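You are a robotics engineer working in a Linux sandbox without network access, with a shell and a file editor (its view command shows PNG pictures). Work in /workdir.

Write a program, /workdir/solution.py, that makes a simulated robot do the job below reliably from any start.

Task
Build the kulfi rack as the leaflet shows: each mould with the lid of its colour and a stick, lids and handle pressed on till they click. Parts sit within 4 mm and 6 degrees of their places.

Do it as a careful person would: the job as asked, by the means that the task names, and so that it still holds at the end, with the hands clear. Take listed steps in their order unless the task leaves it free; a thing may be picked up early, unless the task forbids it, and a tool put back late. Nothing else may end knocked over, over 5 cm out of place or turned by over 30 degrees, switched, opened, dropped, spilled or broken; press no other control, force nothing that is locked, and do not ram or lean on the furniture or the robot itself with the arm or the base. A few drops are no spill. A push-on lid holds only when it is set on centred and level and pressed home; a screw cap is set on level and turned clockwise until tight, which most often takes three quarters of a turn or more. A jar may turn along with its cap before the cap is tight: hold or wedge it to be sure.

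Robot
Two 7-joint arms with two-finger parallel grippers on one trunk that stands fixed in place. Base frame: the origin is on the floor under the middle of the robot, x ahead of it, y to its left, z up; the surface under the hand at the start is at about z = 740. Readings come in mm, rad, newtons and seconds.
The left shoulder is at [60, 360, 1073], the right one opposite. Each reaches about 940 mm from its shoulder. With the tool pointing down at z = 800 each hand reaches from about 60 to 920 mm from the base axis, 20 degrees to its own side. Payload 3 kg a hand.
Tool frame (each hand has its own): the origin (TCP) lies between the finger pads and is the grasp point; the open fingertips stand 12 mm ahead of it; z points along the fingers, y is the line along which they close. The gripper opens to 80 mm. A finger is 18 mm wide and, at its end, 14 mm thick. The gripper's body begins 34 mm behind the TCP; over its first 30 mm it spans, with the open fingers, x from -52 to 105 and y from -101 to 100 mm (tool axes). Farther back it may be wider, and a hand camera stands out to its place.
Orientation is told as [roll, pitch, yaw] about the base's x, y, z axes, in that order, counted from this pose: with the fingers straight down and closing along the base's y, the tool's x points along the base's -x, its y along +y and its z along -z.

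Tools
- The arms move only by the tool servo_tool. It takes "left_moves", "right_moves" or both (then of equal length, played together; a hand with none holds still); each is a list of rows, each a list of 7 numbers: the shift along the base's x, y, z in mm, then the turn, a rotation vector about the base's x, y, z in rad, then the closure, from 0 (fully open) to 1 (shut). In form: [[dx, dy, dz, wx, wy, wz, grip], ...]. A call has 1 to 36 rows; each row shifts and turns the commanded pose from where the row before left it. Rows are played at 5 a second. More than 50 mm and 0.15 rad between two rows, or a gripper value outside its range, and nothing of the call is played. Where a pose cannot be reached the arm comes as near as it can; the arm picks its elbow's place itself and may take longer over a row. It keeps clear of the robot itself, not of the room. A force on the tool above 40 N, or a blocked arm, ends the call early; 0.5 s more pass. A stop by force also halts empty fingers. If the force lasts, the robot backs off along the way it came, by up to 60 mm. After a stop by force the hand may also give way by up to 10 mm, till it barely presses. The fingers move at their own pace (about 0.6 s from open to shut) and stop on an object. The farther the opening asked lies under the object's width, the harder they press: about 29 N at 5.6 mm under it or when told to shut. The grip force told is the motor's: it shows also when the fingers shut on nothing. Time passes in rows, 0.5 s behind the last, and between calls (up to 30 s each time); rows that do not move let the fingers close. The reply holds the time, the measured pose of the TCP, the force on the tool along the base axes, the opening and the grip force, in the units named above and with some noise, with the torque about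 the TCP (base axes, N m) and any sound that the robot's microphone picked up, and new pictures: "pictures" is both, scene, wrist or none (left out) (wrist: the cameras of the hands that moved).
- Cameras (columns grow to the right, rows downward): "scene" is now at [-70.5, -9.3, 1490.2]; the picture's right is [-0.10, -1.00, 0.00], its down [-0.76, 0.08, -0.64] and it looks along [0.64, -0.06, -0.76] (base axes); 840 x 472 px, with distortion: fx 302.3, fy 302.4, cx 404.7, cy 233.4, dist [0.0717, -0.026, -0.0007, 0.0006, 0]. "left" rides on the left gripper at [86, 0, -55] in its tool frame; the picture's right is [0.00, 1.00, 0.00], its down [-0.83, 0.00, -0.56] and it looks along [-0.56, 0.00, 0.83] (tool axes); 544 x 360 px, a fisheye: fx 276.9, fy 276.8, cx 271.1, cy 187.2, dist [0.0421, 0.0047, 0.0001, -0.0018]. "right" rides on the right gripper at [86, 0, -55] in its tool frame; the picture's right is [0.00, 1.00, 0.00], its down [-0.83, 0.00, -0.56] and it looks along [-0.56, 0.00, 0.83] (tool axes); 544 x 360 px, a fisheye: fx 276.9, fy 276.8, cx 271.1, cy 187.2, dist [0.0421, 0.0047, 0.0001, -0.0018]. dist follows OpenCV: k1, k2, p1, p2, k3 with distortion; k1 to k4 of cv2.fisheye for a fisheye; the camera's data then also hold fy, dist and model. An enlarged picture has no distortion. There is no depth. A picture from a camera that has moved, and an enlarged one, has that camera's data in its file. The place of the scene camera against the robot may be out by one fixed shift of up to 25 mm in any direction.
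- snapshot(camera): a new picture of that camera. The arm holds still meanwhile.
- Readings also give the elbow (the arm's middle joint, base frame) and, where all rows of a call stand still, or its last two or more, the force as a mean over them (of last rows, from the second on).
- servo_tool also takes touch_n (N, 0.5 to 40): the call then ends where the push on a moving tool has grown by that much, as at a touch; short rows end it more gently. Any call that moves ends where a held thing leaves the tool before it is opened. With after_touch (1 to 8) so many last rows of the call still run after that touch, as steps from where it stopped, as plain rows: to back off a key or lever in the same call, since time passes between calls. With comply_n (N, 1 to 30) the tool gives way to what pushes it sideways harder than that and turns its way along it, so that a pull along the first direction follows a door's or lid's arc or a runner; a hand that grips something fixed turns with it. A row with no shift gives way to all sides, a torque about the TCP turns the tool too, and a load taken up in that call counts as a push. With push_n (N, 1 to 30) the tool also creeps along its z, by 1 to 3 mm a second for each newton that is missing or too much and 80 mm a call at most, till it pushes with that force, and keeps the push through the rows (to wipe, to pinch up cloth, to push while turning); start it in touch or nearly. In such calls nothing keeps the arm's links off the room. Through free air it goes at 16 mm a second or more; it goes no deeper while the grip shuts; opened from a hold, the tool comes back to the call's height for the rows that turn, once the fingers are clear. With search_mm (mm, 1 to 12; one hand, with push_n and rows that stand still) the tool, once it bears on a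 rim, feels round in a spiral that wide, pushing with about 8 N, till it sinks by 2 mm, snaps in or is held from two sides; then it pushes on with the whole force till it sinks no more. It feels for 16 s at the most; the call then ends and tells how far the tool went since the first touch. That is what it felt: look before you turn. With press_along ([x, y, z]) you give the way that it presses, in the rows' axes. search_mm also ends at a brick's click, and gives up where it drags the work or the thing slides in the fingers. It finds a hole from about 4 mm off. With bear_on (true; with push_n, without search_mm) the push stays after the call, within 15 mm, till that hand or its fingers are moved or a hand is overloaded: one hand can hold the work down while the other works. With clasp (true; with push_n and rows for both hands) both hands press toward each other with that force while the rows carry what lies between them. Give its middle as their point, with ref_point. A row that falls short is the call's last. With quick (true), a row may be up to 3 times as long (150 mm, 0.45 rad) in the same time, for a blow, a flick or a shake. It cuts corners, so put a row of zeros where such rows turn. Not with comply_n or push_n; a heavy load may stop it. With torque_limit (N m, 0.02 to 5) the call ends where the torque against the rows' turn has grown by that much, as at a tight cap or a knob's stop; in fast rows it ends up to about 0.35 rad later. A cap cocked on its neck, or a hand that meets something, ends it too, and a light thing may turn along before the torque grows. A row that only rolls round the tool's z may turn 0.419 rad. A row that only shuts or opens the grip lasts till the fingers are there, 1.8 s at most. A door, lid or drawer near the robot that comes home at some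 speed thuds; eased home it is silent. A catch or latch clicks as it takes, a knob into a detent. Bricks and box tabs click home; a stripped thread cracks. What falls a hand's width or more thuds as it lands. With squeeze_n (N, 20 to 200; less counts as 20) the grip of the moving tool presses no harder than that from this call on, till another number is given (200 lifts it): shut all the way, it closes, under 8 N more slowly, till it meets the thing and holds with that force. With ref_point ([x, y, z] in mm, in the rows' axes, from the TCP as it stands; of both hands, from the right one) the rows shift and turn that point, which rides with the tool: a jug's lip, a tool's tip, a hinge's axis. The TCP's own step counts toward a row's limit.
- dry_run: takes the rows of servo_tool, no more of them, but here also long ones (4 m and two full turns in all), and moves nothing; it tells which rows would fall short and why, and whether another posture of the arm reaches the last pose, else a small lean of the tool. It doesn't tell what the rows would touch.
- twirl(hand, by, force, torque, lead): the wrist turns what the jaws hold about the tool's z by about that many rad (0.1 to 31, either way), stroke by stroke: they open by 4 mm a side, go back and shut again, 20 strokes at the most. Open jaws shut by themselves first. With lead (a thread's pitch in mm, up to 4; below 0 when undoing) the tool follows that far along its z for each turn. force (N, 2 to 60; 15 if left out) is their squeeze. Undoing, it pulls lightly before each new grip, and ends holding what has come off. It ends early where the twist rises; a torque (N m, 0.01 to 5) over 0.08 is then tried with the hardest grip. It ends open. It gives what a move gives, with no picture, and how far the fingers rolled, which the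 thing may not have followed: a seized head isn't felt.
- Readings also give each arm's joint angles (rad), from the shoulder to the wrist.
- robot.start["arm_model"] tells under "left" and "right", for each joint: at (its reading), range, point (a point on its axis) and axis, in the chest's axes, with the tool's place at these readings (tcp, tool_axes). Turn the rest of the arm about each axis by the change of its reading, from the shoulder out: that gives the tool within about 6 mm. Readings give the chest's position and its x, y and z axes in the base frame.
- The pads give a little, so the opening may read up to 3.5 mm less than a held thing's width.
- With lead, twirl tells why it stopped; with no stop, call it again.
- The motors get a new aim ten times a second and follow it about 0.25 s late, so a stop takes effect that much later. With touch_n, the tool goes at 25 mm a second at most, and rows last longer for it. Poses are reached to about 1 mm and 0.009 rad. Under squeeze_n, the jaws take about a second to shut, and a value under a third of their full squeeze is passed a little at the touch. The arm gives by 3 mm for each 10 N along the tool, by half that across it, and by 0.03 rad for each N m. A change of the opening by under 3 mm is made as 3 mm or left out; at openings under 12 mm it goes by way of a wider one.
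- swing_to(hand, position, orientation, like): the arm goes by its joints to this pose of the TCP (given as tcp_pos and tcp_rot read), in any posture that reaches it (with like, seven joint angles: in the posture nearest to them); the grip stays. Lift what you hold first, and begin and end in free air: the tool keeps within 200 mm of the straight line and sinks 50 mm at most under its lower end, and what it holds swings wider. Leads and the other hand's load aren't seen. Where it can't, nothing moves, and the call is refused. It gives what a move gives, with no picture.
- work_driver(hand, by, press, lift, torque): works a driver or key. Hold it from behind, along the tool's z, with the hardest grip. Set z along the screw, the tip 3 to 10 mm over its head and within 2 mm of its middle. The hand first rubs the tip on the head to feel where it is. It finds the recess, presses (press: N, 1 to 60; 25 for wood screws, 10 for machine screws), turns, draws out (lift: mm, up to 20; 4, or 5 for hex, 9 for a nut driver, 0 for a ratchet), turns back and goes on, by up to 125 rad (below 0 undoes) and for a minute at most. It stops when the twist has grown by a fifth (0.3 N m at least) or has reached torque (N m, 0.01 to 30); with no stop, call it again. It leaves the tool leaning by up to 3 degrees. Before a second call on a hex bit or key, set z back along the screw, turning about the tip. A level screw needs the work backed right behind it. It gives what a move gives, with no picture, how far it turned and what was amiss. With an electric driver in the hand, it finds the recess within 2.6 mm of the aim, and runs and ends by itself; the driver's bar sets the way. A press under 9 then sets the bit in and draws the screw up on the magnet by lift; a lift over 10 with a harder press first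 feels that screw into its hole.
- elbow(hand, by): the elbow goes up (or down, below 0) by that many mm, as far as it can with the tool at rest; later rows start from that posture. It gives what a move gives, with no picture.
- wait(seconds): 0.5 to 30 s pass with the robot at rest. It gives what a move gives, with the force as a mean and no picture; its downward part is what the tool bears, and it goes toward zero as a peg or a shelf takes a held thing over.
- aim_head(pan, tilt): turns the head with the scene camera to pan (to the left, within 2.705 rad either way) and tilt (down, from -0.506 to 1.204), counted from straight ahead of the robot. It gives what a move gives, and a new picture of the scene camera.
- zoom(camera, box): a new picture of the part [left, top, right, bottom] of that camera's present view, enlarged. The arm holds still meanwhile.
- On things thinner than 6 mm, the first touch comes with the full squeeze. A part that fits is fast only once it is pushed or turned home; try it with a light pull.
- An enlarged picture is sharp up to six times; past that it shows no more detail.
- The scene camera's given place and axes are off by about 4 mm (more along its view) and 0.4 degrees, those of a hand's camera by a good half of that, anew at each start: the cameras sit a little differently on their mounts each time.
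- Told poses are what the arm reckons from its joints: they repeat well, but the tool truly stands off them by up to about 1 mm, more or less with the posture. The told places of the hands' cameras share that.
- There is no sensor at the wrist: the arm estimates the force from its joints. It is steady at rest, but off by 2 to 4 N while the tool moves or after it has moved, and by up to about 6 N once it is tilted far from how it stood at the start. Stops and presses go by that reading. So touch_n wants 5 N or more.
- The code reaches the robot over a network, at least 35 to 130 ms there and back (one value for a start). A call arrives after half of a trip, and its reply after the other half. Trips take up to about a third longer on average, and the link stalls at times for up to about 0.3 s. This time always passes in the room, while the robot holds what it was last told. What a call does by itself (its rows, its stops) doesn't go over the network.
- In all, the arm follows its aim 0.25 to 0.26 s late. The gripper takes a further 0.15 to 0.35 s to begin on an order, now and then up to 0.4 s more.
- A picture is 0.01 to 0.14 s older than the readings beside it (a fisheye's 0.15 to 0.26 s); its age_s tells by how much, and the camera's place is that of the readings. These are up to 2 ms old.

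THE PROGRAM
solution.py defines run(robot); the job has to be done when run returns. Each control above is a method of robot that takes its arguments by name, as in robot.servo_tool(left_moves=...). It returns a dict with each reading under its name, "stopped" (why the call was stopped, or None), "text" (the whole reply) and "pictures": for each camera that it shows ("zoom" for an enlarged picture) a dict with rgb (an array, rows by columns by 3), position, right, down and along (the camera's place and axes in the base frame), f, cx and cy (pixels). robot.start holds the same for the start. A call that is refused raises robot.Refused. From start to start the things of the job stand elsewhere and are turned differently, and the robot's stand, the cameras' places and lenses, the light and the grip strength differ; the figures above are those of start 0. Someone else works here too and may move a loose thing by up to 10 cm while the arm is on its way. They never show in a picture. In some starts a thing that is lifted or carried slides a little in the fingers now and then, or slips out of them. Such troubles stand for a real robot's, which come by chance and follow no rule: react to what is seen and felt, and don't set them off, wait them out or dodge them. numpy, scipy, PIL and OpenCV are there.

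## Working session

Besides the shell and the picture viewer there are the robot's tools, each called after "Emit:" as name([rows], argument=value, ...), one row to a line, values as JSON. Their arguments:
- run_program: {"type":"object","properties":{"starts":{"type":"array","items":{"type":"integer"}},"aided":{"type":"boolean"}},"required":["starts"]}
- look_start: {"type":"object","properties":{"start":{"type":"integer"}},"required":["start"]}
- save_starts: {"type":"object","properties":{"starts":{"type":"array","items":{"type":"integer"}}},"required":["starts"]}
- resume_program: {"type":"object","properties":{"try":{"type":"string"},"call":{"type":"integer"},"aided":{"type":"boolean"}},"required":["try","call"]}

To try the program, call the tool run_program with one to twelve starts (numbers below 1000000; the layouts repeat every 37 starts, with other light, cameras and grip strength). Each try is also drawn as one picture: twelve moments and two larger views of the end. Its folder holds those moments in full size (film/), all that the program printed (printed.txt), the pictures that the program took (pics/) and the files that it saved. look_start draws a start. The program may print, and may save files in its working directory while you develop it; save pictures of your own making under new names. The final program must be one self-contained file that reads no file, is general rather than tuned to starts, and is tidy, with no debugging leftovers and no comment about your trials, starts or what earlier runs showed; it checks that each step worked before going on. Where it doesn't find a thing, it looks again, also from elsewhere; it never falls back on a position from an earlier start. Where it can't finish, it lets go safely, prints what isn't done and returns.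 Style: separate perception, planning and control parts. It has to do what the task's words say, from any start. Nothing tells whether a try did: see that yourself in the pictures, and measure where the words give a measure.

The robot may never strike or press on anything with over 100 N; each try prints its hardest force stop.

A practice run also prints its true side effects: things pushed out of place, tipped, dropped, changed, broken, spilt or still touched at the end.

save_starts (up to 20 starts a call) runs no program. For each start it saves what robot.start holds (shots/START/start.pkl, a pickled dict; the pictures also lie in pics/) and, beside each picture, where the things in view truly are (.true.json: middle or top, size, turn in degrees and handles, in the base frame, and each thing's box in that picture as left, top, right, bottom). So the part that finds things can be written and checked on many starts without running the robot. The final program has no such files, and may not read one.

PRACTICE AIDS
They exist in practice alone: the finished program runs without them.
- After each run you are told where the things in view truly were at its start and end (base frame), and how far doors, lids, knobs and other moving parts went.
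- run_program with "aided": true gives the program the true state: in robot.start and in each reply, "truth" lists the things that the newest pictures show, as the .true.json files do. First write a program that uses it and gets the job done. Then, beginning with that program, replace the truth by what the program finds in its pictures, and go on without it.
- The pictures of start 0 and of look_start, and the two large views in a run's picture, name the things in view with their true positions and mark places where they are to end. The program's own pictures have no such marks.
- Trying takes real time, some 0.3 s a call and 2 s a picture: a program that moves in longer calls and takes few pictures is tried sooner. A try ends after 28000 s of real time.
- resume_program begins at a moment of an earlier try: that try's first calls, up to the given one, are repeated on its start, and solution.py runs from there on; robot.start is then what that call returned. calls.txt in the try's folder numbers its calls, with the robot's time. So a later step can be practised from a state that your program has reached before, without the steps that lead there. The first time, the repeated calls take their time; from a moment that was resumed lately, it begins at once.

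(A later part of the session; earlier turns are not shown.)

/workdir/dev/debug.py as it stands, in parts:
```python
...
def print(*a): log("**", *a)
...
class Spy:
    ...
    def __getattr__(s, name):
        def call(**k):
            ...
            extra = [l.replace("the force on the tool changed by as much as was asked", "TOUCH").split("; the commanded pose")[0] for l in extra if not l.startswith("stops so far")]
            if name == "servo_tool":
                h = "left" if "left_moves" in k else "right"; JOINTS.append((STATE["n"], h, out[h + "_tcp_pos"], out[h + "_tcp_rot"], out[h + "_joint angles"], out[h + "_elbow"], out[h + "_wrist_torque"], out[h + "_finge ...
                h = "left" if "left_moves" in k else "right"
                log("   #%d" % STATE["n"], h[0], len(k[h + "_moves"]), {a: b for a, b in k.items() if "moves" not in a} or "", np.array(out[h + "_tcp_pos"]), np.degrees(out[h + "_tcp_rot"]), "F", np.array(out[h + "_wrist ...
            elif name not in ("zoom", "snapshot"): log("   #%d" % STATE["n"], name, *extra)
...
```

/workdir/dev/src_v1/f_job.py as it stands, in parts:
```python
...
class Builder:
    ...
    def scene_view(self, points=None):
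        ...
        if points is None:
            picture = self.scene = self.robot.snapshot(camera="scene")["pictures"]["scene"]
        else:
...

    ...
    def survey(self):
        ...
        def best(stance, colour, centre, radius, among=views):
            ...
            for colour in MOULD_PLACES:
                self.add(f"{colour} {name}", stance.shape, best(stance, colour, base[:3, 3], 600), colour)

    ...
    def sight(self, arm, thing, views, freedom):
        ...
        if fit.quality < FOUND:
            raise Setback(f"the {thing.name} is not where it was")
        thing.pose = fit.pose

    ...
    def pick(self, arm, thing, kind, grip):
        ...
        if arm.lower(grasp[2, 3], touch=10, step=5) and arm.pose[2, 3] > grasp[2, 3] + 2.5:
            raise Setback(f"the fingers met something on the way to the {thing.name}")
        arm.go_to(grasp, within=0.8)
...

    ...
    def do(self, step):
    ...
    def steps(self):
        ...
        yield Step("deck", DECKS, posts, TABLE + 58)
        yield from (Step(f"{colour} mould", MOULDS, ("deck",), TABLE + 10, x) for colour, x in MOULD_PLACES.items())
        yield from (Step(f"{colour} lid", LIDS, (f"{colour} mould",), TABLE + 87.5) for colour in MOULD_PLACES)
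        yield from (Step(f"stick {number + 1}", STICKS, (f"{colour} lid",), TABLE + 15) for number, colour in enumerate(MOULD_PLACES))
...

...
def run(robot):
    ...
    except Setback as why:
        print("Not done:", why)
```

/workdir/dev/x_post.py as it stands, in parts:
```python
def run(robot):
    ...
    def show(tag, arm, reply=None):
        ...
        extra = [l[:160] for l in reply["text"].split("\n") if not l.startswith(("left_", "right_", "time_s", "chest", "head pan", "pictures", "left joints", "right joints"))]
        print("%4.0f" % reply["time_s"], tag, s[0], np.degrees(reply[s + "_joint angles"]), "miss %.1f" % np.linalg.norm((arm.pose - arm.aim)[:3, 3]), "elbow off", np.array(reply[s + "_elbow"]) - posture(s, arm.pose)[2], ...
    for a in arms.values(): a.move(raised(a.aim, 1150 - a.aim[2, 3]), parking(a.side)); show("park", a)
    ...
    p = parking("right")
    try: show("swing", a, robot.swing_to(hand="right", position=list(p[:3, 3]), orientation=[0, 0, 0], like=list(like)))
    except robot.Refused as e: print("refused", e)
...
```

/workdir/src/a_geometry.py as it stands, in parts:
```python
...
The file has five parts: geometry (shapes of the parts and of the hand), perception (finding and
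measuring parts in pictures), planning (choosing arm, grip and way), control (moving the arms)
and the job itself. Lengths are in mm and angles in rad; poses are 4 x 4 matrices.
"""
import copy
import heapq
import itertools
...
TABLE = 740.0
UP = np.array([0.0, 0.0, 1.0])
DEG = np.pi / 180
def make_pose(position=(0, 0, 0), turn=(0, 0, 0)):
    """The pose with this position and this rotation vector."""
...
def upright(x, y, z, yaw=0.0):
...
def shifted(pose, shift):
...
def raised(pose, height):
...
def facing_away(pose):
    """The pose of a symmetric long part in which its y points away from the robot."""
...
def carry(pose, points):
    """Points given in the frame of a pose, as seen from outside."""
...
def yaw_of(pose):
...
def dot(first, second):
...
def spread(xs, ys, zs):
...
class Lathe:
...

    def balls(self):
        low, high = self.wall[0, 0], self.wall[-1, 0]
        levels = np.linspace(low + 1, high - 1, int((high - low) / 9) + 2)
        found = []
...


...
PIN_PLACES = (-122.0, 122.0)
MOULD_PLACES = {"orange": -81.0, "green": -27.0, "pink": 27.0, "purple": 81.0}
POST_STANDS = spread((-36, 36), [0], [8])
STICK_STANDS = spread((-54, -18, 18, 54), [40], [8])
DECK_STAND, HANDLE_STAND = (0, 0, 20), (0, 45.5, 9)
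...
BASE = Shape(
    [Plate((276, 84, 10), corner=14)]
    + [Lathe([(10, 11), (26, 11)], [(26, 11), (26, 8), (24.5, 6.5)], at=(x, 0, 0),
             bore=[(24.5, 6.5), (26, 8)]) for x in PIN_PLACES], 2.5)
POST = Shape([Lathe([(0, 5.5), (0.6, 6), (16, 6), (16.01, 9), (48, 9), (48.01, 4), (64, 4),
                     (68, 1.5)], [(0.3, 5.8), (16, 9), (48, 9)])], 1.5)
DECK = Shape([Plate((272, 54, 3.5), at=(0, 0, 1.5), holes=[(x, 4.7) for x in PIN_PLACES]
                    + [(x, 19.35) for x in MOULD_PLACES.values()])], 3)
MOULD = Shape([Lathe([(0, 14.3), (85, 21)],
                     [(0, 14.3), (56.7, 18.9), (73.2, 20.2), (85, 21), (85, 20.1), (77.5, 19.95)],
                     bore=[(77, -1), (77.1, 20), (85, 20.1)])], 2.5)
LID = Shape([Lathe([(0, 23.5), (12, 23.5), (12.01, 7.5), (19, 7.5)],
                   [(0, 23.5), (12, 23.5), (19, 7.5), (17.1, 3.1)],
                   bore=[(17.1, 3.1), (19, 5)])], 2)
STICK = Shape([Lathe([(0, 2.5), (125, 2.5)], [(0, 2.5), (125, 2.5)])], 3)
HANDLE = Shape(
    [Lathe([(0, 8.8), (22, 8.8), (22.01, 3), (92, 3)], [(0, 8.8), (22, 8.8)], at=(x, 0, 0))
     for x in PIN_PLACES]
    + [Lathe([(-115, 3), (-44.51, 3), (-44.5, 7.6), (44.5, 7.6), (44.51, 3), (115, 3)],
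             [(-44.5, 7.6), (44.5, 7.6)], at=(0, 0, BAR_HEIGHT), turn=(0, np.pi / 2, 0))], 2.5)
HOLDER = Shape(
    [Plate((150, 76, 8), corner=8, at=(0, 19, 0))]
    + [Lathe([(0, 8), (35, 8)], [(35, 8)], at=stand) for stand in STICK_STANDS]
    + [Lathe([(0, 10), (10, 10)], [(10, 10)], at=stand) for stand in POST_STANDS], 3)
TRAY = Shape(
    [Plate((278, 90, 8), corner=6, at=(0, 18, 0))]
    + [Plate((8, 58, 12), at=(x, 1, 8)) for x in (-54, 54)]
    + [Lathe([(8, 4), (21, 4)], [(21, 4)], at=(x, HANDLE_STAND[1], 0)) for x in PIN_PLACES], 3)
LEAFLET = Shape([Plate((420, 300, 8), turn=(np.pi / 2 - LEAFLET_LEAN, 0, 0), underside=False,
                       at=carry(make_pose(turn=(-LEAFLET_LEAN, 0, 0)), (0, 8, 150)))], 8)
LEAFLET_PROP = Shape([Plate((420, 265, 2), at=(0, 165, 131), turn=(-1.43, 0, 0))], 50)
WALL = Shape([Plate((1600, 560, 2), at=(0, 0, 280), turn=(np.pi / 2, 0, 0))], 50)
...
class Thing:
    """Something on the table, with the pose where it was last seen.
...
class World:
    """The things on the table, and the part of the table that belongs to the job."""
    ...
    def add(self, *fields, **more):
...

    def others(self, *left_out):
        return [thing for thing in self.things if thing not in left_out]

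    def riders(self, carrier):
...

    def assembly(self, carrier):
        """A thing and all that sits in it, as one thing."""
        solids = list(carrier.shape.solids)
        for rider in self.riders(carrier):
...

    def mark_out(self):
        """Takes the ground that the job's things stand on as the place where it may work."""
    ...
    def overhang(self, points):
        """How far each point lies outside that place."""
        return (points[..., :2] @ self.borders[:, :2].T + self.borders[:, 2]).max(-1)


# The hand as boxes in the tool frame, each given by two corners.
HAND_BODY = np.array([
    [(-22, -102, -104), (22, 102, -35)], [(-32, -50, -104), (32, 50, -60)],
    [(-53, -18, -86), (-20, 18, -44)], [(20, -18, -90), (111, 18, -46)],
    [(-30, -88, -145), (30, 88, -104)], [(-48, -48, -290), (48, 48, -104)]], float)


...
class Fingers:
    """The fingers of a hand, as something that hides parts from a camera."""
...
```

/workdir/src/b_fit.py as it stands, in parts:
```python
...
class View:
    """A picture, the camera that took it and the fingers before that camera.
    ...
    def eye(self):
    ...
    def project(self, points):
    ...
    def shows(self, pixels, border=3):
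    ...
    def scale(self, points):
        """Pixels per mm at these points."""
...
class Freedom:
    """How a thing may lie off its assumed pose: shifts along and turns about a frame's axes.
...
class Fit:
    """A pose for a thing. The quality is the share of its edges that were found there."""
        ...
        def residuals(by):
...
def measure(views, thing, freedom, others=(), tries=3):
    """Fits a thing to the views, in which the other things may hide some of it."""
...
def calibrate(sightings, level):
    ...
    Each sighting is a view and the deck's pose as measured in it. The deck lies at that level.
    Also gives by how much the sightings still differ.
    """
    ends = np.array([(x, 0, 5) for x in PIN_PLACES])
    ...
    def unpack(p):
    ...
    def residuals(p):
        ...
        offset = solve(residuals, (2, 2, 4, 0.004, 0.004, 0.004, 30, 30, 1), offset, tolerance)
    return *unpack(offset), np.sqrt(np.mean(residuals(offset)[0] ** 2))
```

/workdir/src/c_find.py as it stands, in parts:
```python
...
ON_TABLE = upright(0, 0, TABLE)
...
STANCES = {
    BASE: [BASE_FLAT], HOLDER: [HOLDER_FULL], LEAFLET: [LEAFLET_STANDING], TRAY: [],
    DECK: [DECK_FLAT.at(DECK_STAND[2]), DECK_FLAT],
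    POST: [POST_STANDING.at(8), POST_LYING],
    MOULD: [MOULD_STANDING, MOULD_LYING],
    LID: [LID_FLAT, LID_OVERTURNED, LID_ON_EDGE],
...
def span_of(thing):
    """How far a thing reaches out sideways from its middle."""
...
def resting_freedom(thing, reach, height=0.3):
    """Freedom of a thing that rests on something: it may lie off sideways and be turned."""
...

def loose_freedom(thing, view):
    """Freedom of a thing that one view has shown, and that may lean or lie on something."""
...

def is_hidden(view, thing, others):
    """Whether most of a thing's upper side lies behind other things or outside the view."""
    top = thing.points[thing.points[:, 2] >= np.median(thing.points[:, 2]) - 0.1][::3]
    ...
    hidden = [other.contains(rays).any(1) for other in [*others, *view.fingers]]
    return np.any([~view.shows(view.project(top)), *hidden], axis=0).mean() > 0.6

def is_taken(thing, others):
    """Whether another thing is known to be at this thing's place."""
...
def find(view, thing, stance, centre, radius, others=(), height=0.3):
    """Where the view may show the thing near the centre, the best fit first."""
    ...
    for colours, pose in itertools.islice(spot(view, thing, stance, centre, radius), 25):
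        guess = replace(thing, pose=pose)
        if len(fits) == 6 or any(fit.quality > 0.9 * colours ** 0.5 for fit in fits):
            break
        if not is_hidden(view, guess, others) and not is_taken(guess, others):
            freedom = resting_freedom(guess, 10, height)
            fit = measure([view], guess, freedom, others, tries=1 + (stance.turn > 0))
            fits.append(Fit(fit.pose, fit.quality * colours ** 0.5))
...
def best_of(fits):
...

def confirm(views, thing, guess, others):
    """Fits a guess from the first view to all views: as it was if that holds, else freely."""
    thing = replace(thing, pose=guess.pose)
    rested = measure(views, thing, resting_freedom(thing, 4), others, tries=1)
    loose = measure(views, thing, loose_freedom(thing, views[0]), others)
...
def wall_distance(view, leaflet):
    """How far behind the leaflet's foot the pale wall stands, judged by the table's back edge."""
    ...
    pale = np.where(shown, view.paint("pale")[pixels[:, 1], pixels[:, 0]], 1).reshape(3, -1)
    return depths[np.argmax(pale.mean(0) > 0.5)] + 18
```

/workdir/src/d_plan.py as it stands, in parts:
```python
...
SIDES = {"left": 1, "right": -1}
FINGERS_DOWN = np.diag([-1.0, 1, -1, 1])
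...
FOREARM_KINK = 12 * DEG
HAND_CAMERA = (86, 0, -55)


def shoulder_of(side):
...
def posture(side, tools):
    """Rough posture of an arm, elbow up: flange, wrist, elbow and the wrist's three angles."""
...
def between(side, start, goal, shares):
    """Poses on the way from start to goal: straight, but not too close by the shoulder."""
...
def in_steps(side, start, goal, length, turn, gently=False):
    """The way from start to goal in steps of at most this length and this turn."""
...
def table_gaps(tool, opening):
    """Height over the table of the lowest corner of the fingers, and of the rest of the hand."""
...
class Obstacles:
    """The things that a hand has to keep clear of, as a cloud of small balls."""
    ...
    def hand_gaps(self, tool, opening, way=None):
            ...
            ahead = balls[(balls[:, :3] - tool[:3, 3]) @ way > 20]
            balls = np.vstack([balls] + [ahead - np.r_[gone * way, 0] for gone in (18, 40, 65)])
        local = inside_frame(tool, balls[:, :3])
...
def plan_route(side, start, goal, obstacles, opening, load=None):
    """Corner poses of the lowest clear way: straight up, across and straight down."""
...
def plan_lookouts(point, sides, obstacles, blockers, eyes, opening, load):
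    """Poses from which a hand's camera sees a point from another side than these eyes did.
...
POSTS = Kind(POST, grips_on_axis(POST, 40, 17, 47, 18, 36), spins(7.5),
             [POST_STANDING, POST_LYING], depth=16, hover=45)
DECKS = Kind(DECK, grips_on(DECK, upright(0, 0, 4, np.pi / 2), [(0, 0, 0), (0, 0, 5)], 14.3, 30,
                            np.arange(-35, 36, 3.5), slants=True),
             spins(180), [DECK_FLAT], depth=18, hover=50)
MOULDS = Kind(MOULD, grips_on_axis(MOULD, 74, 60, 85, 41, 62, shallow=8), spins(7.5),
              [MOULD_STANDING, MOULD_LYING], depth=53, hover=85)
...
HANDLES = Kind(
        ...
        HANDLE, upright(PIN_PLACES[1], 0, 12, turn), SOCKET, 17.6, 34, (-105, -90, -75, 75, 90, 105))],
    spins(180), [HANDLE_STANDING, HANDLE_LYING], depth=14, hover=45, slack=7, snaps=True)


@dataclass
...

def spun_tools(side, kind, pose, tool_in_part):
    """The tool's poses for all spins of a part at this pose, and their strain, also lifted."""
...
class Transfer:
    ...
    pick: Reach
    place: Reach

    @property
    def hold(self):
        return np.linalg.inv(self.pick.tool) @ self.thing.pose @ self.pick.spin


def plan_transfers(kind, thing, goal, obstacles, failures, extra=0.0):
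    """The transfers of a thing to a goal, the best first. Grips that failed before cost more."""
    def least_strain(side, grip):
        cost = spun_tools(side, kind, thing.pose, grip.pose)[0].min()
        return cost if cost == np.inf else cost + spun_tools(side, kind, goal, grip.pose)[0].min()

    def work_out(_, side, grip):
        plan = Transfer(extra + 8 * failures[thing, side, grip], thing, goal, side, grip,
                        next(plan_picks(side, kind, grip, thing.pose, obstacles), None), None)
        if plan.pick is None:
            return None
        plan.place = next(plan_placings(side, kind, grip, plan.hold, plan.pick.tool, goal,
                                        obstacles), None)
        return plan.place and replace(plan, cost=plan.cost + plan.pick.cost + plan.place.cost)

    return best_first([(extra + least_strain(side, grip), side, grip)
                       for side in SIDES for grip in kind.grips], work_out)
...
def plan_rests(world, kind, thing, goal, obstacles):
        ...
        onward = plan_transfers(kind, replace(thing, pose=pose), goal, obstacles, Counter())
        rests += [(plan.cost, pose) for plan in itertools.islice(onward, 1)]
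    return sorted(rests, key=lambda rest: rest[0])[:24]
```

```bash
cd /workdir; git init -q 2>/dev/null; rm -rf .git; cat > src/e_control.py <<'E'
# ======================================================================================
# Control
# ======================================================================================

ROWS_PER_CALL = 36
FULL_OPENING = 80.0
EASY_JOINTS = [0.0, -0.2, 0.0, 2.3, 0.0, 1.0, 0.0]


class Setback(Exception):
    """Something did not go as planned; the step can be tried again."""


class Slip(Setback):
    """The held part has left the fingers."""


def call(robot, control, **arguments):
    try:
        return getattr(robot, control)(**arguments)
    except robot.Refused as why:
        raise Setback(f"{control} was refused: {why}") from why


def row_between(start, goal, closure):
    turn = Rotation.from_matrix(goal[:3, :3] @ start[:3, :3].T).as_rotvec()
    return [float(value) for value in (*(goal[:3, 3] - start[:3, 3]), *turn, closure)]


def zoom_box(view, points, margin, square):
    """The part of the view's picture that lies round these points."""
    size = np.array(view.rgb.shape[1::-1])
    pixels = np.clip(view.project(points), 0, size)
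    pad = margin * view.scale(points)[:, None]
    low, high = (pixels - pad).min(0), (pixels + pad).max(0)
    half = np.clip((high - low).max() if square else high - low, 90, size) / 2
    centre = np.clip((low + high) / 2, half, size - half)
    return [int(round(value)) for value in (*(centre - half), *(centre + half))]


class Head:
    """The scene camera. The shift mends its told place."""

    def __init__(self, robot):
        self.robot, self.shift = robot, np.zeros(3)
        self.picture = robot.start["pictures"]["scene"]

    def view(self, picture):
        view = View(picture)
        view.pose = shifted(view.told, self.shift)
        return view

    def turn(self, by):
        pan, tilt = self.robot.start["head pan, tilt"]
        self.picture = call(self.robot, "aim_head", pan=pan + by, tilt=tilt)["pictures"]["scene"]
        return self.view(self.picture)

    def look(self, points):
        box = zoom_box(self.view(self.picture), points, 0, square=False)
        return self.view(call(self.robot, "zoom", camera="scene", box=box)["pictures"]["zoom"])


class Arm:
    """One arm with its gripper and its camera.

    The aim is the commanded pose. The hold is the pose of the held part in the tool's frame.
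    Among the parts, the hand has a way out: a direction, and a pose up to which to follow it.
    """

    def __init__(self, robot, side):
        self.robot, self.side = robot, side
        self.part = self.grip = self.hold = self.way_out = None
        self.read(robot.start)
        self.aim, self.opening, self.snapped = self.pose, FULL_OPENING, False
        self.picture = robot.start["pictures"][side]
        self.mount = np.linalg.inv(self.pose) @ View(self.picture).told
        self.correction = np.eye(4)

    @property
    def load(self):
        return self.part and replace(self.part, pose=self.hold)

    @property
    def carried(self):
        return self.part and replace(self.part, pose=self.pose @ self.hold)

    @property
    def twisted(self):
        return abs(self.joints[2]) > 75 * DEG or abs(self.joints[4]) > 120 * DEG

    def read(self, reply):
        turn = Rotation.from_euler("xyz", reply[self.side + "_tcp_rot"]).as_rotvec()
        self.pose = make_pose(reply[self.side + "_tcp_pos"], turn) @ FINGERS_DOWN
        self.gap = reply[self.side + "_finger_gap"]
        self.joints = reply[self.side + "_joint angles"]

    def rows(self, poses):
        closure = 1 - self.opening / FULL_OPENING
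        rows = [row_between(a, b, closure) for a, b in zip([self.aim, *poses], poses)]
        return {self.side + "_moves": rows}

    def legs(self, corners, length, turn, gently=False):
        return [pose for start, goal in zip([self.aim, *corners], corners)
                for pose in in_steps(self.side, start, goal, length, turn, gently)]

    def play(self, poses, **options):
        """Commands these poses one after the other; tells why it stopped early, if it did."""
        for first in range(0, len(poses), ROWS_PER_CALL):
            chunk = poses[first:first + ROWS_PER_CALL]
            reply = call(self.robot, "servo_tool", **self.rows(chunk), **options)
            self.read(reply)
            stopped = reply["stopped"]
            self.aim = self.pose if stopped or "push_n" in options else chunk[-1]
            self.snapped |= any(line.startswith("heard") and "snap" in line
                                for line in reply["text"].splitlines())
            if self.part and self.gap < 0.8 * self.grip.width - 1:
                part, self.part.lost_at, self.part = self.part, self.carried.middle, None
                raise Slip(f"the {part.name} slipped out of the fingers")
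            if stopped:
                return stopped
        return None

    def move(self, *corners, step):
        """Moves through free air; gives how far the arm then is from its aim."""
        stopped = self.play(self.legs(corners, step, step / 320, gently=True) + [corners[-1]])
        if stopped:
            raise Setback(f"the {self.side} arm was stopped: {stopped}")
        miss = np.linalg.norm(self.pose[:3, 3] - self.aim[:3, 3])
        self.aim, = between(self.side, self.aim, self.pose, [1.0 if miss > 1.5 else 0.3])
        return miss

    def go_to(self, goal, within=1.0):
        """Moves straight to a pose and corrects what is left, sideways above all."""
        for _ in range(3):
            self.move(goal, step=20)
            miss = self.pose[:3, 3] - goal[:3, 3]
            if np.linalg.norm(miss * (1, 1, 0.4)) < within:
                return
        if np.linalg.norm(miss) > 3:
            raise Setback(f"the {self.side} arm falls short of its goal")

    def ahead_of(self, pose, way=UP):
        """How far the tool stands from a pose, counted along a way."""
        return (self.pose[:3, 3] - pose[:3, 3]) @ way

    def close_in(self, goal, touch, step, way=UP):
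        """Goes against a way till it is level with the goal or bears with that force."""
        length = (self.aim[:3, 3] - goal[:3, 3]) @ way
        depths = np.linspace(0, length, int(max(length, 0) / step) + 2)[1:]
        return self.play([shifted(self.aim, -depth * way) for depth in depths], touch_n=touch)

    def feel_for_hole(self, push):
        """Feels round in a spiral till the held part sinks."""
        self.play([self.aim] * 3, push_n=push, search_mm=4, press_along=[0, 0, -1])

    def withdraw(self):
        """Leaves by the way out."""
        if self.way_out:
            (way, end), self.way_out = self.way_out, None
            self.move(shifted(self.aim, max(-self.ahead_of(end, way), 0) * way), step=13)

    def set_fingers(self, opening):
        self.opening = opening
        self.play([self.aim] * 3)

    def grasp(self, thing, grip):
        """Shuts the fingers on a thing, which draws it to the middle between them."""
        self.set_fingers(0)
        if abs(self.gap - grip.width) > min(4, grip.width / 2):
            gap = self.gap
            self.set_fingers(grip.opening)
            raise Setback(f"the fingers closed to {gap:.0f} mm, not on the {thing.name}")
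        self.part, self.grip, self.hold = thing, grip, np.linalg.inv(self.pose) @ thing.pose

    def let_go(self):
        self.part.pose, self.part = self.carried.pose, None
        self.set_fingers(self.grip.opening)

    def swing(self, position):
        """Swings to a place, fingers down, and into an easy posture."""
        self.read(call(self.robot, "swing_to", hand=self.side, position=position,
                       orientation=[0, 0, 0], like=EASY_JOINTS))
        self.aim = self.pose

    def reaches(self, corners):
        """Whether the arm can follow a way, as far as a dry run tells."""
        length = 80
        while len(poses := self.legs(corners, length, length / 250)) > ROWS_PER_CALL:
            length *= 1.2
        return "short" not in call(self.robot, "dry_run", **self.rows(poses))["text"]

    def view(self, picture):
        return View(picture, self.correction, [Fingers(self.pose, self.gap)])

    def outlook(self):
        """The camera as it stands now, with no new picture."""
        view = self.view(self.picture)
        view.pose = self.pose @ self.mount @ self.correction
        return view

    def look(self, points=None, margin=8):
        """An enlarged picture of these points, or the whole picture."""
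        if points is None:
            return self.view(call(self.robot, "snapshot", camera=self.side)["pictures"][self.side])
        box = zoom_box(self.outlook(), points, margin, square=True)
        return self.view(call(self.robot, "zoom", camera=self.side, box=box)["pictures"]["zoom"])


def parking(side):
    return make_pose((250, 560 * SIDES[side], 1160)) @ FINGERS_DOWN


class Crew:
    """Both arms. One works at a time, while the other waits out of its way."""

    def __init__(self, robot, world):
        self.world = world
        self.arms = {side: Arm(robot, side) for side in SIDES}
        self.arm = self.arms["left"]

    def obstacles(self, thing=None):
        return Obstacles(self.world.others(thing, self.arm.part))

    def route(self, start, goal, load=None, thing=None):
        """The corners of a clear way for the working arm, with a thing as its load or without."""
        return plan_route(self.arm.side, start, goal, self.obstacles(thing),
                          max(self.arm.opening, self.arm.gap), load or self.arm.load)

    def travel(self, goal):
        arm = self.arm
        arm.withdraw()
        if arm.move(*self.route(arm.aim, goal), step=28 if arm.part else 42) > 8:
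            raise Setback(f"the {arm.side} arm falls short of its goal")

    def can_travel(self, goal, *beyond):
        return self.arm.reaches([*self.route(self.arm.aim, goal), *beyond])

    def rise(self):
        """Lifts the working hand above all things."""
        self.arm.withdraw()
        self.arm.move(raised(self.arm.aim, max(1130 - self.arm.aim[2, 3], 0)), step=42)

    def untwist(self):
        self.rise()
        self.arm.swing([470, 260 * SIDES[self.arm.side], 1130])

    def park(self):
        """Takes the working arm out of the way."""
        arm, goal = self.arm, parking(self.arm.side)
        if np.linalg.norm(arm.pose[:3, 3] - goal[:3, 3]) > 20:
            arm.withdraw()
            if arm.twisted or not self.can_travel(goal):
                self.untwist()
            self.travel(goal)

    def clear_view(self):
        """Parks both arms, high over things that are not known yet."""
        for self.arm in self.arms.values():
            self.rise()
            self.park()

    def take(self, side):
        """Makes the arm of this side the working one."""
        if side != self.arm.side:
            self.park()
            self.arm = self.arms[side]
        if self.arm.twisted and not self.arm.part:
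            self.untwist()
        return self.arm


E
cat > src/f_watch.py <<'E'
# ======================================================================================
# Keeping track of the things
# ======================================================================================

FOUND = 0.35        # the least quality of a fit that counts as seeing a thing
LIKELY = 0.2        # the least quality that is worth a closer look


class Observer:
    """Keeps the world up to date by taking the cameras to the things."""

    def __init__(self, robot, crew):
        self.robot, self.crew, self.world = robot, crew, crew.world
        self.head = Head(robot)
        self.searches = Counter()

    def blockers(self, thing=None):
        """What may hide some of this thing."""
        arm = self.crew.arm
        standing = self.world.blockers(thing, arm.part, *(self.world.riders(thing) if thing else ()))
        return standing + [arm.carried] * (arm.part not in (None, thing))

    # ------------------------------------------------------------ the first overview

    def survey(self):
        self.crew.clear_view()
        if not any(self.sketch(self.head.turn(by)) for by in (0, 0.35, -0.35)):
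            raise Setback("the deck, the base or the leaflet is not to be seen")
        self.world.mark_out()
        deck, = self.world.all_of(DECK)
        sides = sorted(SIDES, key=lambda side: np.linalg.norm(deck.middle - shoulder_of(side)))
        for side in sides[::-1]:
            self.calibrate(side, deck)
        self.review([thing for thing in self.world.things if thing.is_loose and thing is not deck])

    def sketch(self, whole):
        """Fills the world from the scene camera; tells whether it shows the main things."""
        world, deck = self.world, Thing("deck", DECK, ON_TABLE)
        world.things.clear()
        fits = find(whole, deck, STANCES[DECK][0], (550, 50), 600, height=25)
        if not fits:
            return False
        deck.pose = facing_away(fits[0].pose)
        views = self.table_views(deck.pose)
        fit = measure(views[1:2], deck, ray_freedom(deck, views[1]))
        error = TABLE + DECK_STAND[2] - fit.pose[2, 3]
        self.head.shift += error * UP
        whole, *views = [self.head.view(view.picture) for view in (whole, *views)]
        tray = upright(*fit.pose[:2, 3], TABLE, yaw_of(fit.pose))
        world.add("tray", TRAY, tray)
        world.add("deck", DECK, tray @ make_pose(DECK_STAND))
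        world.add("handle", HANDLE, tray @ make_pose(HANDLE_STAND))

        base = world.add("base", BASE, tray @ make_pose((0, 160, 0)))
        self.discover(base, views[1:2], 200)
        base.pose = facing_away(base.pose)
        leaflet = world.add("leaflet", LEAFLET, base.pose @ make_pose((-50, 130, 0)))
        self.discover(leaflet, [whole], 220)
        world.add("prop", LEAFLET_PROP, leaflet.pose)
        depth = wall_distance(views[2], leaflet.pose)
        world.add("wall", WALL, leaflet.pose @ make_pose((0, depth, 0)))

        holder = world.add("holder", HOLDER, base.pose)
        for name, shape, stands in (("post", POST, POST_STANDS), ("stick", STICK, STICK_STANDS)):
            for stand in stands:
                world.add(name, shape, holder.pose @ make_pose(stand), carrier=holder)
        self.discover(holder, views, 560)
        for (name, shape), colour in itertools.product((("mould", MOULD), ("lid", LID)),
                                                       MOULD_PLACES):
            self.discover(world.add(f"{colour} {name}", shape, base.pose, colour), views, 600)
        return fit.quality > FOUND and not base.lost and not leaflet.lost

    def table_views(self, tray):
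        """Enlarged pictures of the table left of, behind and right of the tray."""
        return [self.head.look(carry(tray, spread(along, (-130, 480), (-20, 110))))
                for along in ((-520, -40), (-260, 260), (40, 520))]

    def discover(self, thing, views, radius):
        """Looks for a thing, standing as it does at the start, within a radius of its pose."""
        whole, others = self.world.assembly(thing), self.blockers(thing)
        fits = best_of(fit for view in views for fit in find(
            view, whole, STANCES[thing.shape][0], thing.middle, radius, others))
        if fits and fits[0].quality > LIKELY:
            self.world.move(thing, fits[0].pose)
        else:
            thing.lost_at = thing.middle

    def calibrate(self, side, deck):
        """Looks at the deck from several sides, to learn how a hand's camera sits.

        This also tells how far off the scene camera has seen everything.
        """
        arm, eyes, sightings = self.crew.take(side), [], []
        while len(sightings) < 4 and self.look_out(deck.middle, eyes, side):
            view = arm.look(deck.points, 20)
            eyes.append(view.eye)
            guess = replace(deck, pose=sightings[-1][1]) if sightings else deck
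            reach = 8 if sightings else 28
            freedom = Freedom(guess.pose, (reach, reach, 6 * bool(sightings), 0, 0, 0.02),
                              (40, 40, 8, 0.01, 0.02, 0.1))
            fit = measure([view], guess, freedom, self.blockers(deck))
            if fit.quality > 0.5:
                sightings.append((view, fit.pose))
        if len(sightings) > 1:
            arm.correction, pose = calibrate(sightings, deck.pose[2, 3])
            shift = pose[:3, 3] - deck.pose[:3, 3]
            self.head.shift += shift
            self.world.shift(shift)
            deck.pose = pose

    # ------------------------------------------------------------ looking closely

    def look_out(self, point, eyes=(), side=None):
        """Takes a hand to where its camera sees a point, from another side than these eyes."""
        arm = self.crew.arm
        if side or arm.part:
            sides = {side or arm.side: 0}
        else:
            sides = {other: 5 * (other != arm.side) for other in SIDES}
        lookouts = plan_lookouts(point, sides, self.crew.obstacles(), self.world.blockers(arm.part),
                                 eyes, FULL_OPENING, arm.load)
        for lookout in itertools.islice(lookouts, 12):
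            arm = self.crew.take(lookout.side)
            if self.crew.can_travel(lookout.tool):
                arm.withdraw()
                arm.opening = arm.opening if arm.part else FULL_OPENING
                self.crew.travel(lookout.tool)
                return True
        return False

    def in_sight(self, thing):
        view = self.crew.arm.outlook()
        return (np.linalg.norm(thing.middle - view.eye) < 380
                and view.shows(view.project(thing.points), 12).all()
                and hidden_share(view, thing, self.blockers(thing)) < 0.15)

    def sight(self, thing, reach, view=None, focus=None):
        """Measures a thing that should be within reach of its pose, or notes that it is missing."""
        whole = self.world.assembly(thing)
        view = view or self.crew.arm.look(whole.points, reach + 2)
        fit = measure([view], whole, standing_freedom(whole, reach, focus), self.blockers(thing))
        if fit.quality < FOUND:
            thing.miss()
            raise Setback(f"the {thing.name} is not where it was")
        self.world.move(thing, fit.pose)

    def review(self, things):
        """Measures these things one by one, always the nearest next."""
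        things = [thing for thing in things if not thing.lost]
        while things:
            tool = self.crew.arm.pose[:3, 3]
            things.sort(key=lambda it: (not self.in_sight(it), np.linalg.norm(it.middle - tool)))
            thing = things.pop(0)
            if self.in_sight(thing) or self.look_out(thing.middle):
                with contextlib.suppress(Setback):
                    self.sight(thing, 13)

    def measure_hold(self, views):
        """Measures how the held part sits between the fingers."""
        arm, others = self.crew.arm, self.blockers(self.crew.arm.part)
        fit = measure(views, arm.carried, held_freedom(arm.pose, 1), others)
        if fit.quality < 0.5:
            wider = measure(views, arm.carried, held_freedom(arm.pose, 3), others)
            fit = wider if wider.quality > fit.quality + 0.08 else fit
        if fit.quality < FOUND:
            raise Setback(f"the {arm.part.name} does not show between the fingers")
        arm.hold = np.linalg.inv(arm.pose) @ fit.pose

    def look_at_hold(self):
        """Measures the hold by as much of the held part as the camera shows."""
        arm = self.crew.arm
        points, view = arm.carried.points, arm.outlook()
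        near = np.linalg.norm(points - arm.pose[:3, 3], axis=1) < 50
        self.measure_hold([arm.look(points[near | view.shows(view.project(points), 20)])])

    def line_up(self, bearers, spots):
        """Measures the held part and the things that are to bear it in the same pictures."""
        arm, views = self.crew.arm, []
        for bearer, spot in zip(bearers, spots):
            held, below = arm.carried.points, bearer.points
            views.append(arm.look(np.vstack([
                held[np.linalg.norm((held - spot)[:, :2], axis=1) < 60],
                below[np.linalg.norm(below - spot, axis=1) < 45]])))
        self.measure_hold(views)
        for bearer, spot, view in zip(bearers, spots, views):
            if view.shows(view.project(spot)):
                self.sight(bearer, 8, view, spot)

    def sees_in_place(self, thing):
        """Whether the hand's camera shows a thing at its pose."""
        view = self.crew.arm.look(thing.points)
        fit = measure([view], thing, seated_freedom(thing), self.blockers(thing))
        return fit.quality > FOUND and thing.is_at(fit.pose)

    # ------------------------------------------------------------ searching

    def find_missing(self):
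        """Searches for the missing things, and then checks what they may have knocked against."""
        while missing := [thing for thing in self.world.things
                          if thing.lost_at is not None and self.searches[thing] < 2]:
            thing = min(missing, key=lambda it: it.carrier is not None)
            self.searches[thing] += 1
            places = [thing.middle, thing.lost_at]
            if self.locate(thing):
                del self.searches[thing]
                if np.linalg.norm(thing.middle - places[0]) > 10:
                    self.review(self.world.loose_near([*places, thing.middle], thing,
                                                      self.crew.arm.part))

    def locate(self, thing):
        """Searches for a thing till two views from different sides agree on it."""
        call(self.robot, "wait", seconds=2)
        whole = self.world.assembly(thing)
        for view, centre, radius in self.search_views(thing.lost_at):
            guesses = guess(view, whole, STANCES[thing.shape], centre, radius, self.blockers(thing))
            for fit in guesses[:2]:
                if fit.quality > LIKELY and (fit := self.inspect(thing, fit)).quality > FOUND:
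                    if not thing.is_at(fit.pose):
                        thing.carrier = None
                    self.world.move(thing, fit.pose)
                    return True
        return False

    def search_views(self, place):
        """Yields views with the circle to search in each: at the place first, then everywhere."""
        eyes, place = [], np.r_[place[:2], TABLE + 20]
        while len(eyes) < 3 and self.look_out(place, eyes):
            view = self.crew.arm.look()
            eyes.append(view.eye)
            yield view, place, 150 + 40 * len(eyes)
        if not self.crew.arm.part:
            self.crew.park()
            for view in self.table_views(self.world.all_of(TRAY)[0].pose):
                yield view, place, 700
        for centre in self.world.grid(place, 170):
            if self.look_out(centre):
                yield self.crew.arm.look(), centre, 190

    def inspect(self, thing, fit):
        """Checks a guess by close views from two sides."""
        whole, views = replace(self.world.assembly(thing), pose=fit.pose), []
        while len(views) < 2 and self.look_out(whole.middle, [view.eye for view in views]):
            views.append(self.crew.arm.look(whole.points, 25))
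            if len(views) == 1:
                fit = measure(views, whole, resting_freedom(whole, 16), self.blockers(thing))
                whole = replace(whole, pose=fit.pose)
                if fit.quality < LIKELY:
                    return fit
        return confirm(views, whole, self.blockers(thing)) if views else Fit(fit.pose)


E
cat > src/g_job.py <<'E'
# ======================================================================================
# The job
# ======================================================================================

EASY = 60       # the highest cost of a transfer that is taken without looking for a better way


@dataclass(eq=False)
class Seat:
    """A place in the rack, with the things that fit it and the one that was put there.

    It lies on its supports (the base or other seats), that far along the first and at that height.
    """
    name: str
    kind: Kind
    choices: list
    supports: list
    height: float
    along: float = 0.0
    part: Thing = None
    patience: int = 7

    @property
    def filled(self):
        return self.part is not None and self.part.carrier is not None

    @property
    def bearers(self):
        return [it.part if isinstance(it, Seat) else it for it in self.supports]

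    def spots(self):
        """Where each bearer meets the part."""
        spots = [bearer.middle + self.along * bearer.pose[:3, 0] for bearer in self.bearers]
        return [np.r_[spot[:2], TABLE + self.height + self.kind.depth] for spot in spots]

    def pose(self):
        spots = self.spots()
        dx, dy, _ = spots[-1] - spots[0]
        return upright(*np.mean(spots, 0)[:2], TABLE + self.height, np.arctan2(dy, dx))


def leaflet_steps(world):
    """The seats of each step of the leaflet."""
    posts = [Seat(f"{side} post", POSTS, world.all_of(POST), world.all_of(BASE), 10, x)
             for side, x in zip(SIDES, PIN_PLACES)]
    deck = Seat("deck", DECKS, world.all_of(DECK), posts, 58)
    moulds, lids, sticks = [], [], []
    for colour, x in MOULD_PLACES.items():
        moulds.append(Seat(f"{colour} mould", MOULDS, world.all_of(MOULD, colour), [deck], 10, x))
        lids.append(Seat(f"{colour} lid", LIDS, world.all_of(LID, colour), moulds[-1:], 87.5))
        sticks.append(Seat(f"{colour} stick", STICKS, world.all_of(STICK), lids[-1:], 15))
    handle = Seat("handle", HANDLES, world.all_of(HANDLE), posts, 63)
    return [posts, [deck], moulds, lids, sticks, [handle]]


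class Builder:
    """Takes the parts to their seats, step by step, and tries again what did not work."""

    def __init__(self, robot):
        self.world = World()
        self.crew = Crew(robot, self.world)
        self.observer = Observer(robot, self.crew)
        self.steps, self.failures = [], Counter()

    def empty_seats(self):
        return [[seat for seat in step if not seat.filled] for step in self.steps]

    def build(self):
        self.observer.survey()
        self.steps = leaflet_steps(self.world)
        while seats := next(filter(None, self.empty_seats()), None):
            seats = [seat for seat in seats if seat.patience > 0]
            if not seats:
                raise Setback("a step has failed too often")
            self.attempt(seats)

    def attempt(self, seats):
        """Tries to bring one part to one of these seats, or nearer to that."""
        seat, plan = seats[0], None
        try:
            self.observer.find_missing()
            seat, plan = self.choose(seats)
            if seat.kind is HANDLES:
                self.measure_pins(seat)
            self.pick(seat.kind, plan)
            if plan.aside:
                self.put_down(seat.kind, plan.goal)
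            else:
                self.put_in(seat)
        except Setback as why:
            print(f"{seat.name}: {why}")
            if plan and not isinstance(why, Slip):
                self.failures[plan.thing, plan.side, plan.grip] += 1
            self.free_hand()
        seat.patience -= 1

    # ------------------------------------------------------------ choosing

    def transfers(self, seat, rests):
        """The transfers that serve a seat, the best first; with rests, also by way of one."""
        seated = [other.part for step in self.steps for other in step if other.filled]
        kind, goal, plans = seat.kind, seat.pose(), []
        for thing in seat.choices:
            if thing not in seated and not thing.lost:
                obstacles = self.crew.obstacles(thing)
                goals = [(0, goal), *(plan_rests(self.world, kind, thing, goal, obstacles)
                                      if rests else ())]
                plans += [plan_transfers(kind, thing, pose, obstacles, self.failures, onward)
                          for onward, pose in goals]
        return heapq.merge(*plans, key=by_cost)

    def choose(self, seats):
        """The first seat with an easy transfer; failing that, the first with any."""
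        for rests, seat in itertools.product((False, True), seats):
            for plan in itertools.islice(self.transfers(seat, rests), 12):
                if plan.cost > EASY and not rests:
                    break
                if self.can_do(seat.kind, plan):
                    return seat, plan
                self.failures[plan.thing, plan.side, plan.grip] += 0.5
        self.crew.untwist()
        raise Setback("no part can be brought there")

    def can_do(self, kind, plan):
        """Whether the arm reaches every pose of a transfer."""
        self.crew.take(plan.side)
        entry, lookout = way_in(plan.thing, plan.pick)
        onward = self.crew.route(entry, raised(plan.place.tool, kind.hover),
                                 replace(plan.thing, pose=plan.hold), plan.thing)
        return self.crew.can_travel(lookout, entry, plan.pick.tool, entry, *onward, plan.place.tool)

    def placing(self, kind, goal, spin=None):
        """A reach that brings the held part to a goal, with this spin or the best."""
        arm = self.crew.arm
        spun = kind if spin is None else replace(kind, spins=spin[None])
        reaches = plan_placings(arm.side, spun, arm.grip, arm.hold, arm.aim, goal,
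                                self.crew.obstacles())
        for reach in itertools.islice(reaches, 8):
            if spin is not None or self.crew.can_travel(raised(reach.tool, kind.hover), reach.tool):
                return reach
        raise Setback(f"the {arm.part.name} can't be set there as it is held")

    # ------------------------------------------------------------ handling

    def measure_pins(self, seat):
        """Measures the posts beforehand, since they hardly show past the held handle."""
        for post, spot in zip(seat.bearers, seat.spots()):
            if self.observer.look_out(spot, side=self.crew.arm.side):
                self.observer.sight(post, 4)

    def pick(self, kind, plan):
        arm, thing, grip = self.crew.arm, plan.thing, plan.grip
        arm.opening = max(grip.opening, 50)
        self.crew.travel(way_in(thing, plan.pick)[1])
        if thing.carrier:
            self.observer.sight(thing.carrier, 10)
        self.observer.sight(thing, 4 if thing.carrier else 13)
        reach = next(plan_picks(arm.side, replace(kind, spins=plan.pick.spin[None]), grip,
                                thing.pose, self.crew.obstacles(thing)), None)
        if reach is None:
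            raise Setback(f"the fingers have no room at the {thing.name}")
        try:
            self.reach_in(thing, grip, reach)
            arm.grasp(thing, grip)
        except Setback:
            thing.miss()
            raise
        thing.carrier = None
        arm.hold[1, 3] -= carry(arm.hold @ reach.spin, grip.line).mean(0)[1]
        way = reach.way if reach.way[2] > 0.9 else UP
        arm.way_out = way, shifted(reach.tool, (48 if way is UP else SWEEP) * way)
        arm.withdraw()

    def reach_in(self, thing, grip, reach):
        """Brings the open fingers round a thing; round a thin one, they feel for the table."""
        arm, entry = self.crew.arm, way_in(thing, reach)[0]
        arm.opening = grip.opening
        arm.go_to(entry)
        arm.way_out = reach.way, entry
        arm.close_in(reach.tool, touch=10, step=5, way=reach.way)
        if arm.ahead_of(reach.tool, reach.way) > 3:
            raise Setback(f"the fingers met something on the way to the {thing.name}")
        if table_gaps(reach.tool, grip.opening)[0] < 1:
            arm.close_in(raised(reach.tool, -4), touch=6, step=1)
            arm.move(raised(arm.pose, 0.7), step=5)
        else:
            arm.go_to(reach.tool, within=0.8)

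    def put_in(self, seat):
        """Sets the held part in its seat, lets go and checks that it stays there."""
        arm, thing = self.crew.arm, self.crew.arm.part
        for tries_left in (2, 1, 0):
            try:
                self.observer.find_missing()
                reach = self.hover_over(seat)
                self.insert(seat.kind, reach.tool)
                break
            except Setback as why:
                if not tries_left or isinstance(why, Slip):
                    raise
                print(f"{seat.name}: {why}")
                arm.withdraw()
        level = seat.pose() @ reach.spin
        self.release(reach, shifted(level, (arm.carried.pose - level)[:3, 3] * (1, 1, 0)))
        if thing.lost or not thing.is_at(seat.pose()):
            raise Setback(f"the {thing.name} did not stay in its seat")
        seat.part, thing.carrier = thing, self.world.all_of(BASE)[0]

    def hover_over(self, seat):
        """Holds the part over its seat and measures both; gives the reach that joins them."""
        reach = self.placing(seat.kind, seat.pose())
        self.crew.travel(raised(reach.tool, seat.kind.hover))
        if seat.kind is HANDLES:
            self.observer.look_at_hold()
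        else:
            self.observer.line_up(seat.bearers, seat.spots())
        return self.placing(seat.kind, seat.pose(), reach.spin)

    def insert(self, kind, goal):
        """Lowers the held part into its seat, feeling for it if need be, and presses it home."""
        arm = self.crew.arm
        arm.go_to(raised(goal, kind.depth + 6), within=0.5)
        arm.way_out, arm.snapped = (UP, raised(goal, kind.hover)), False
        if kind.depth < 25 or not arm.close_in(raised(goal, 8), touch=9, step=5):
            arm.close_in(raised(goal, -4), touch=9, step=2)
        if arm.ahead_of(goal) > kind.slack and not (kind.snaps and arm.snapped):
            arm.feel_for_hole(12)
        if arm.ahead_of(goal) > kind.slack + 0.5 and not (kind.snaps and arm.snapped):
            raise Setback(f"the {arm.part.name} does not go in")
        for force in (20, 27, 33) if kind.snaps else ():
            if not arm.snapped:
                arm.close_in(raised(goal, -4 - 0.35 * force), touch=force, step=1.5)
                arm.move(raised(arm.pose, 0.5), step=5)
        if kind.snaps and not arm.snapped:
            raise Setback(f"the {arm.part.name} does not click")
        arm.move(raised(arm.pose, 0.5), step=5)

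    def release(self, reach, pose):
        """Lets the held part go at this pose, draws back and looks where it is."""
        arm, thing = self.crew.arm, self.crew.arm.part
        arm.let_go()
        thing.pose = pose
        entry, lookout = way_in(thing, replace(reach, tool=arm.aim))
        arm.way_out = reach.way, entry
        arm.withdraw()
        arm.move(lookout, step=20)
        if not self.observer.sees_in_place(thing):
            thing.miss()
            self.observer.find_missing()

    def put_down(self, kind, pose):
        """Sets the held part down outside the rack."""
        arm = self.crew.arm
        reach = self.placing(kind, pose)
        self.crew.travel(raised(reach.tool, kind.hover))
        self.observer.look_at_hold()
        reach = self.placing(kind, pose, reach.spin)
        arm.go_to(raised(reach.tool, 40))
        arm.way_out = UP, arm.aim
        if not arm.close_in(raised(reach.tool, 6), touch=9, step=5):
            arm.close_in(raised(reach.tool, -4), touch=7, step=2)
        if arm.ahead_of(reach.tool) > 14:
            raise Setback(f"something is in the way of the {arm.part.name}")
        arm.move(raised(arm.pose, 0.5), step=5)
        self.release(reach, pose @ reach.spin)

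    def free_hand(self):
        """Draws the working hand back, and puts what it holds where it was or on a free place."""
        arm = self.crew.arm
        with contextlib.suppress(Setback):
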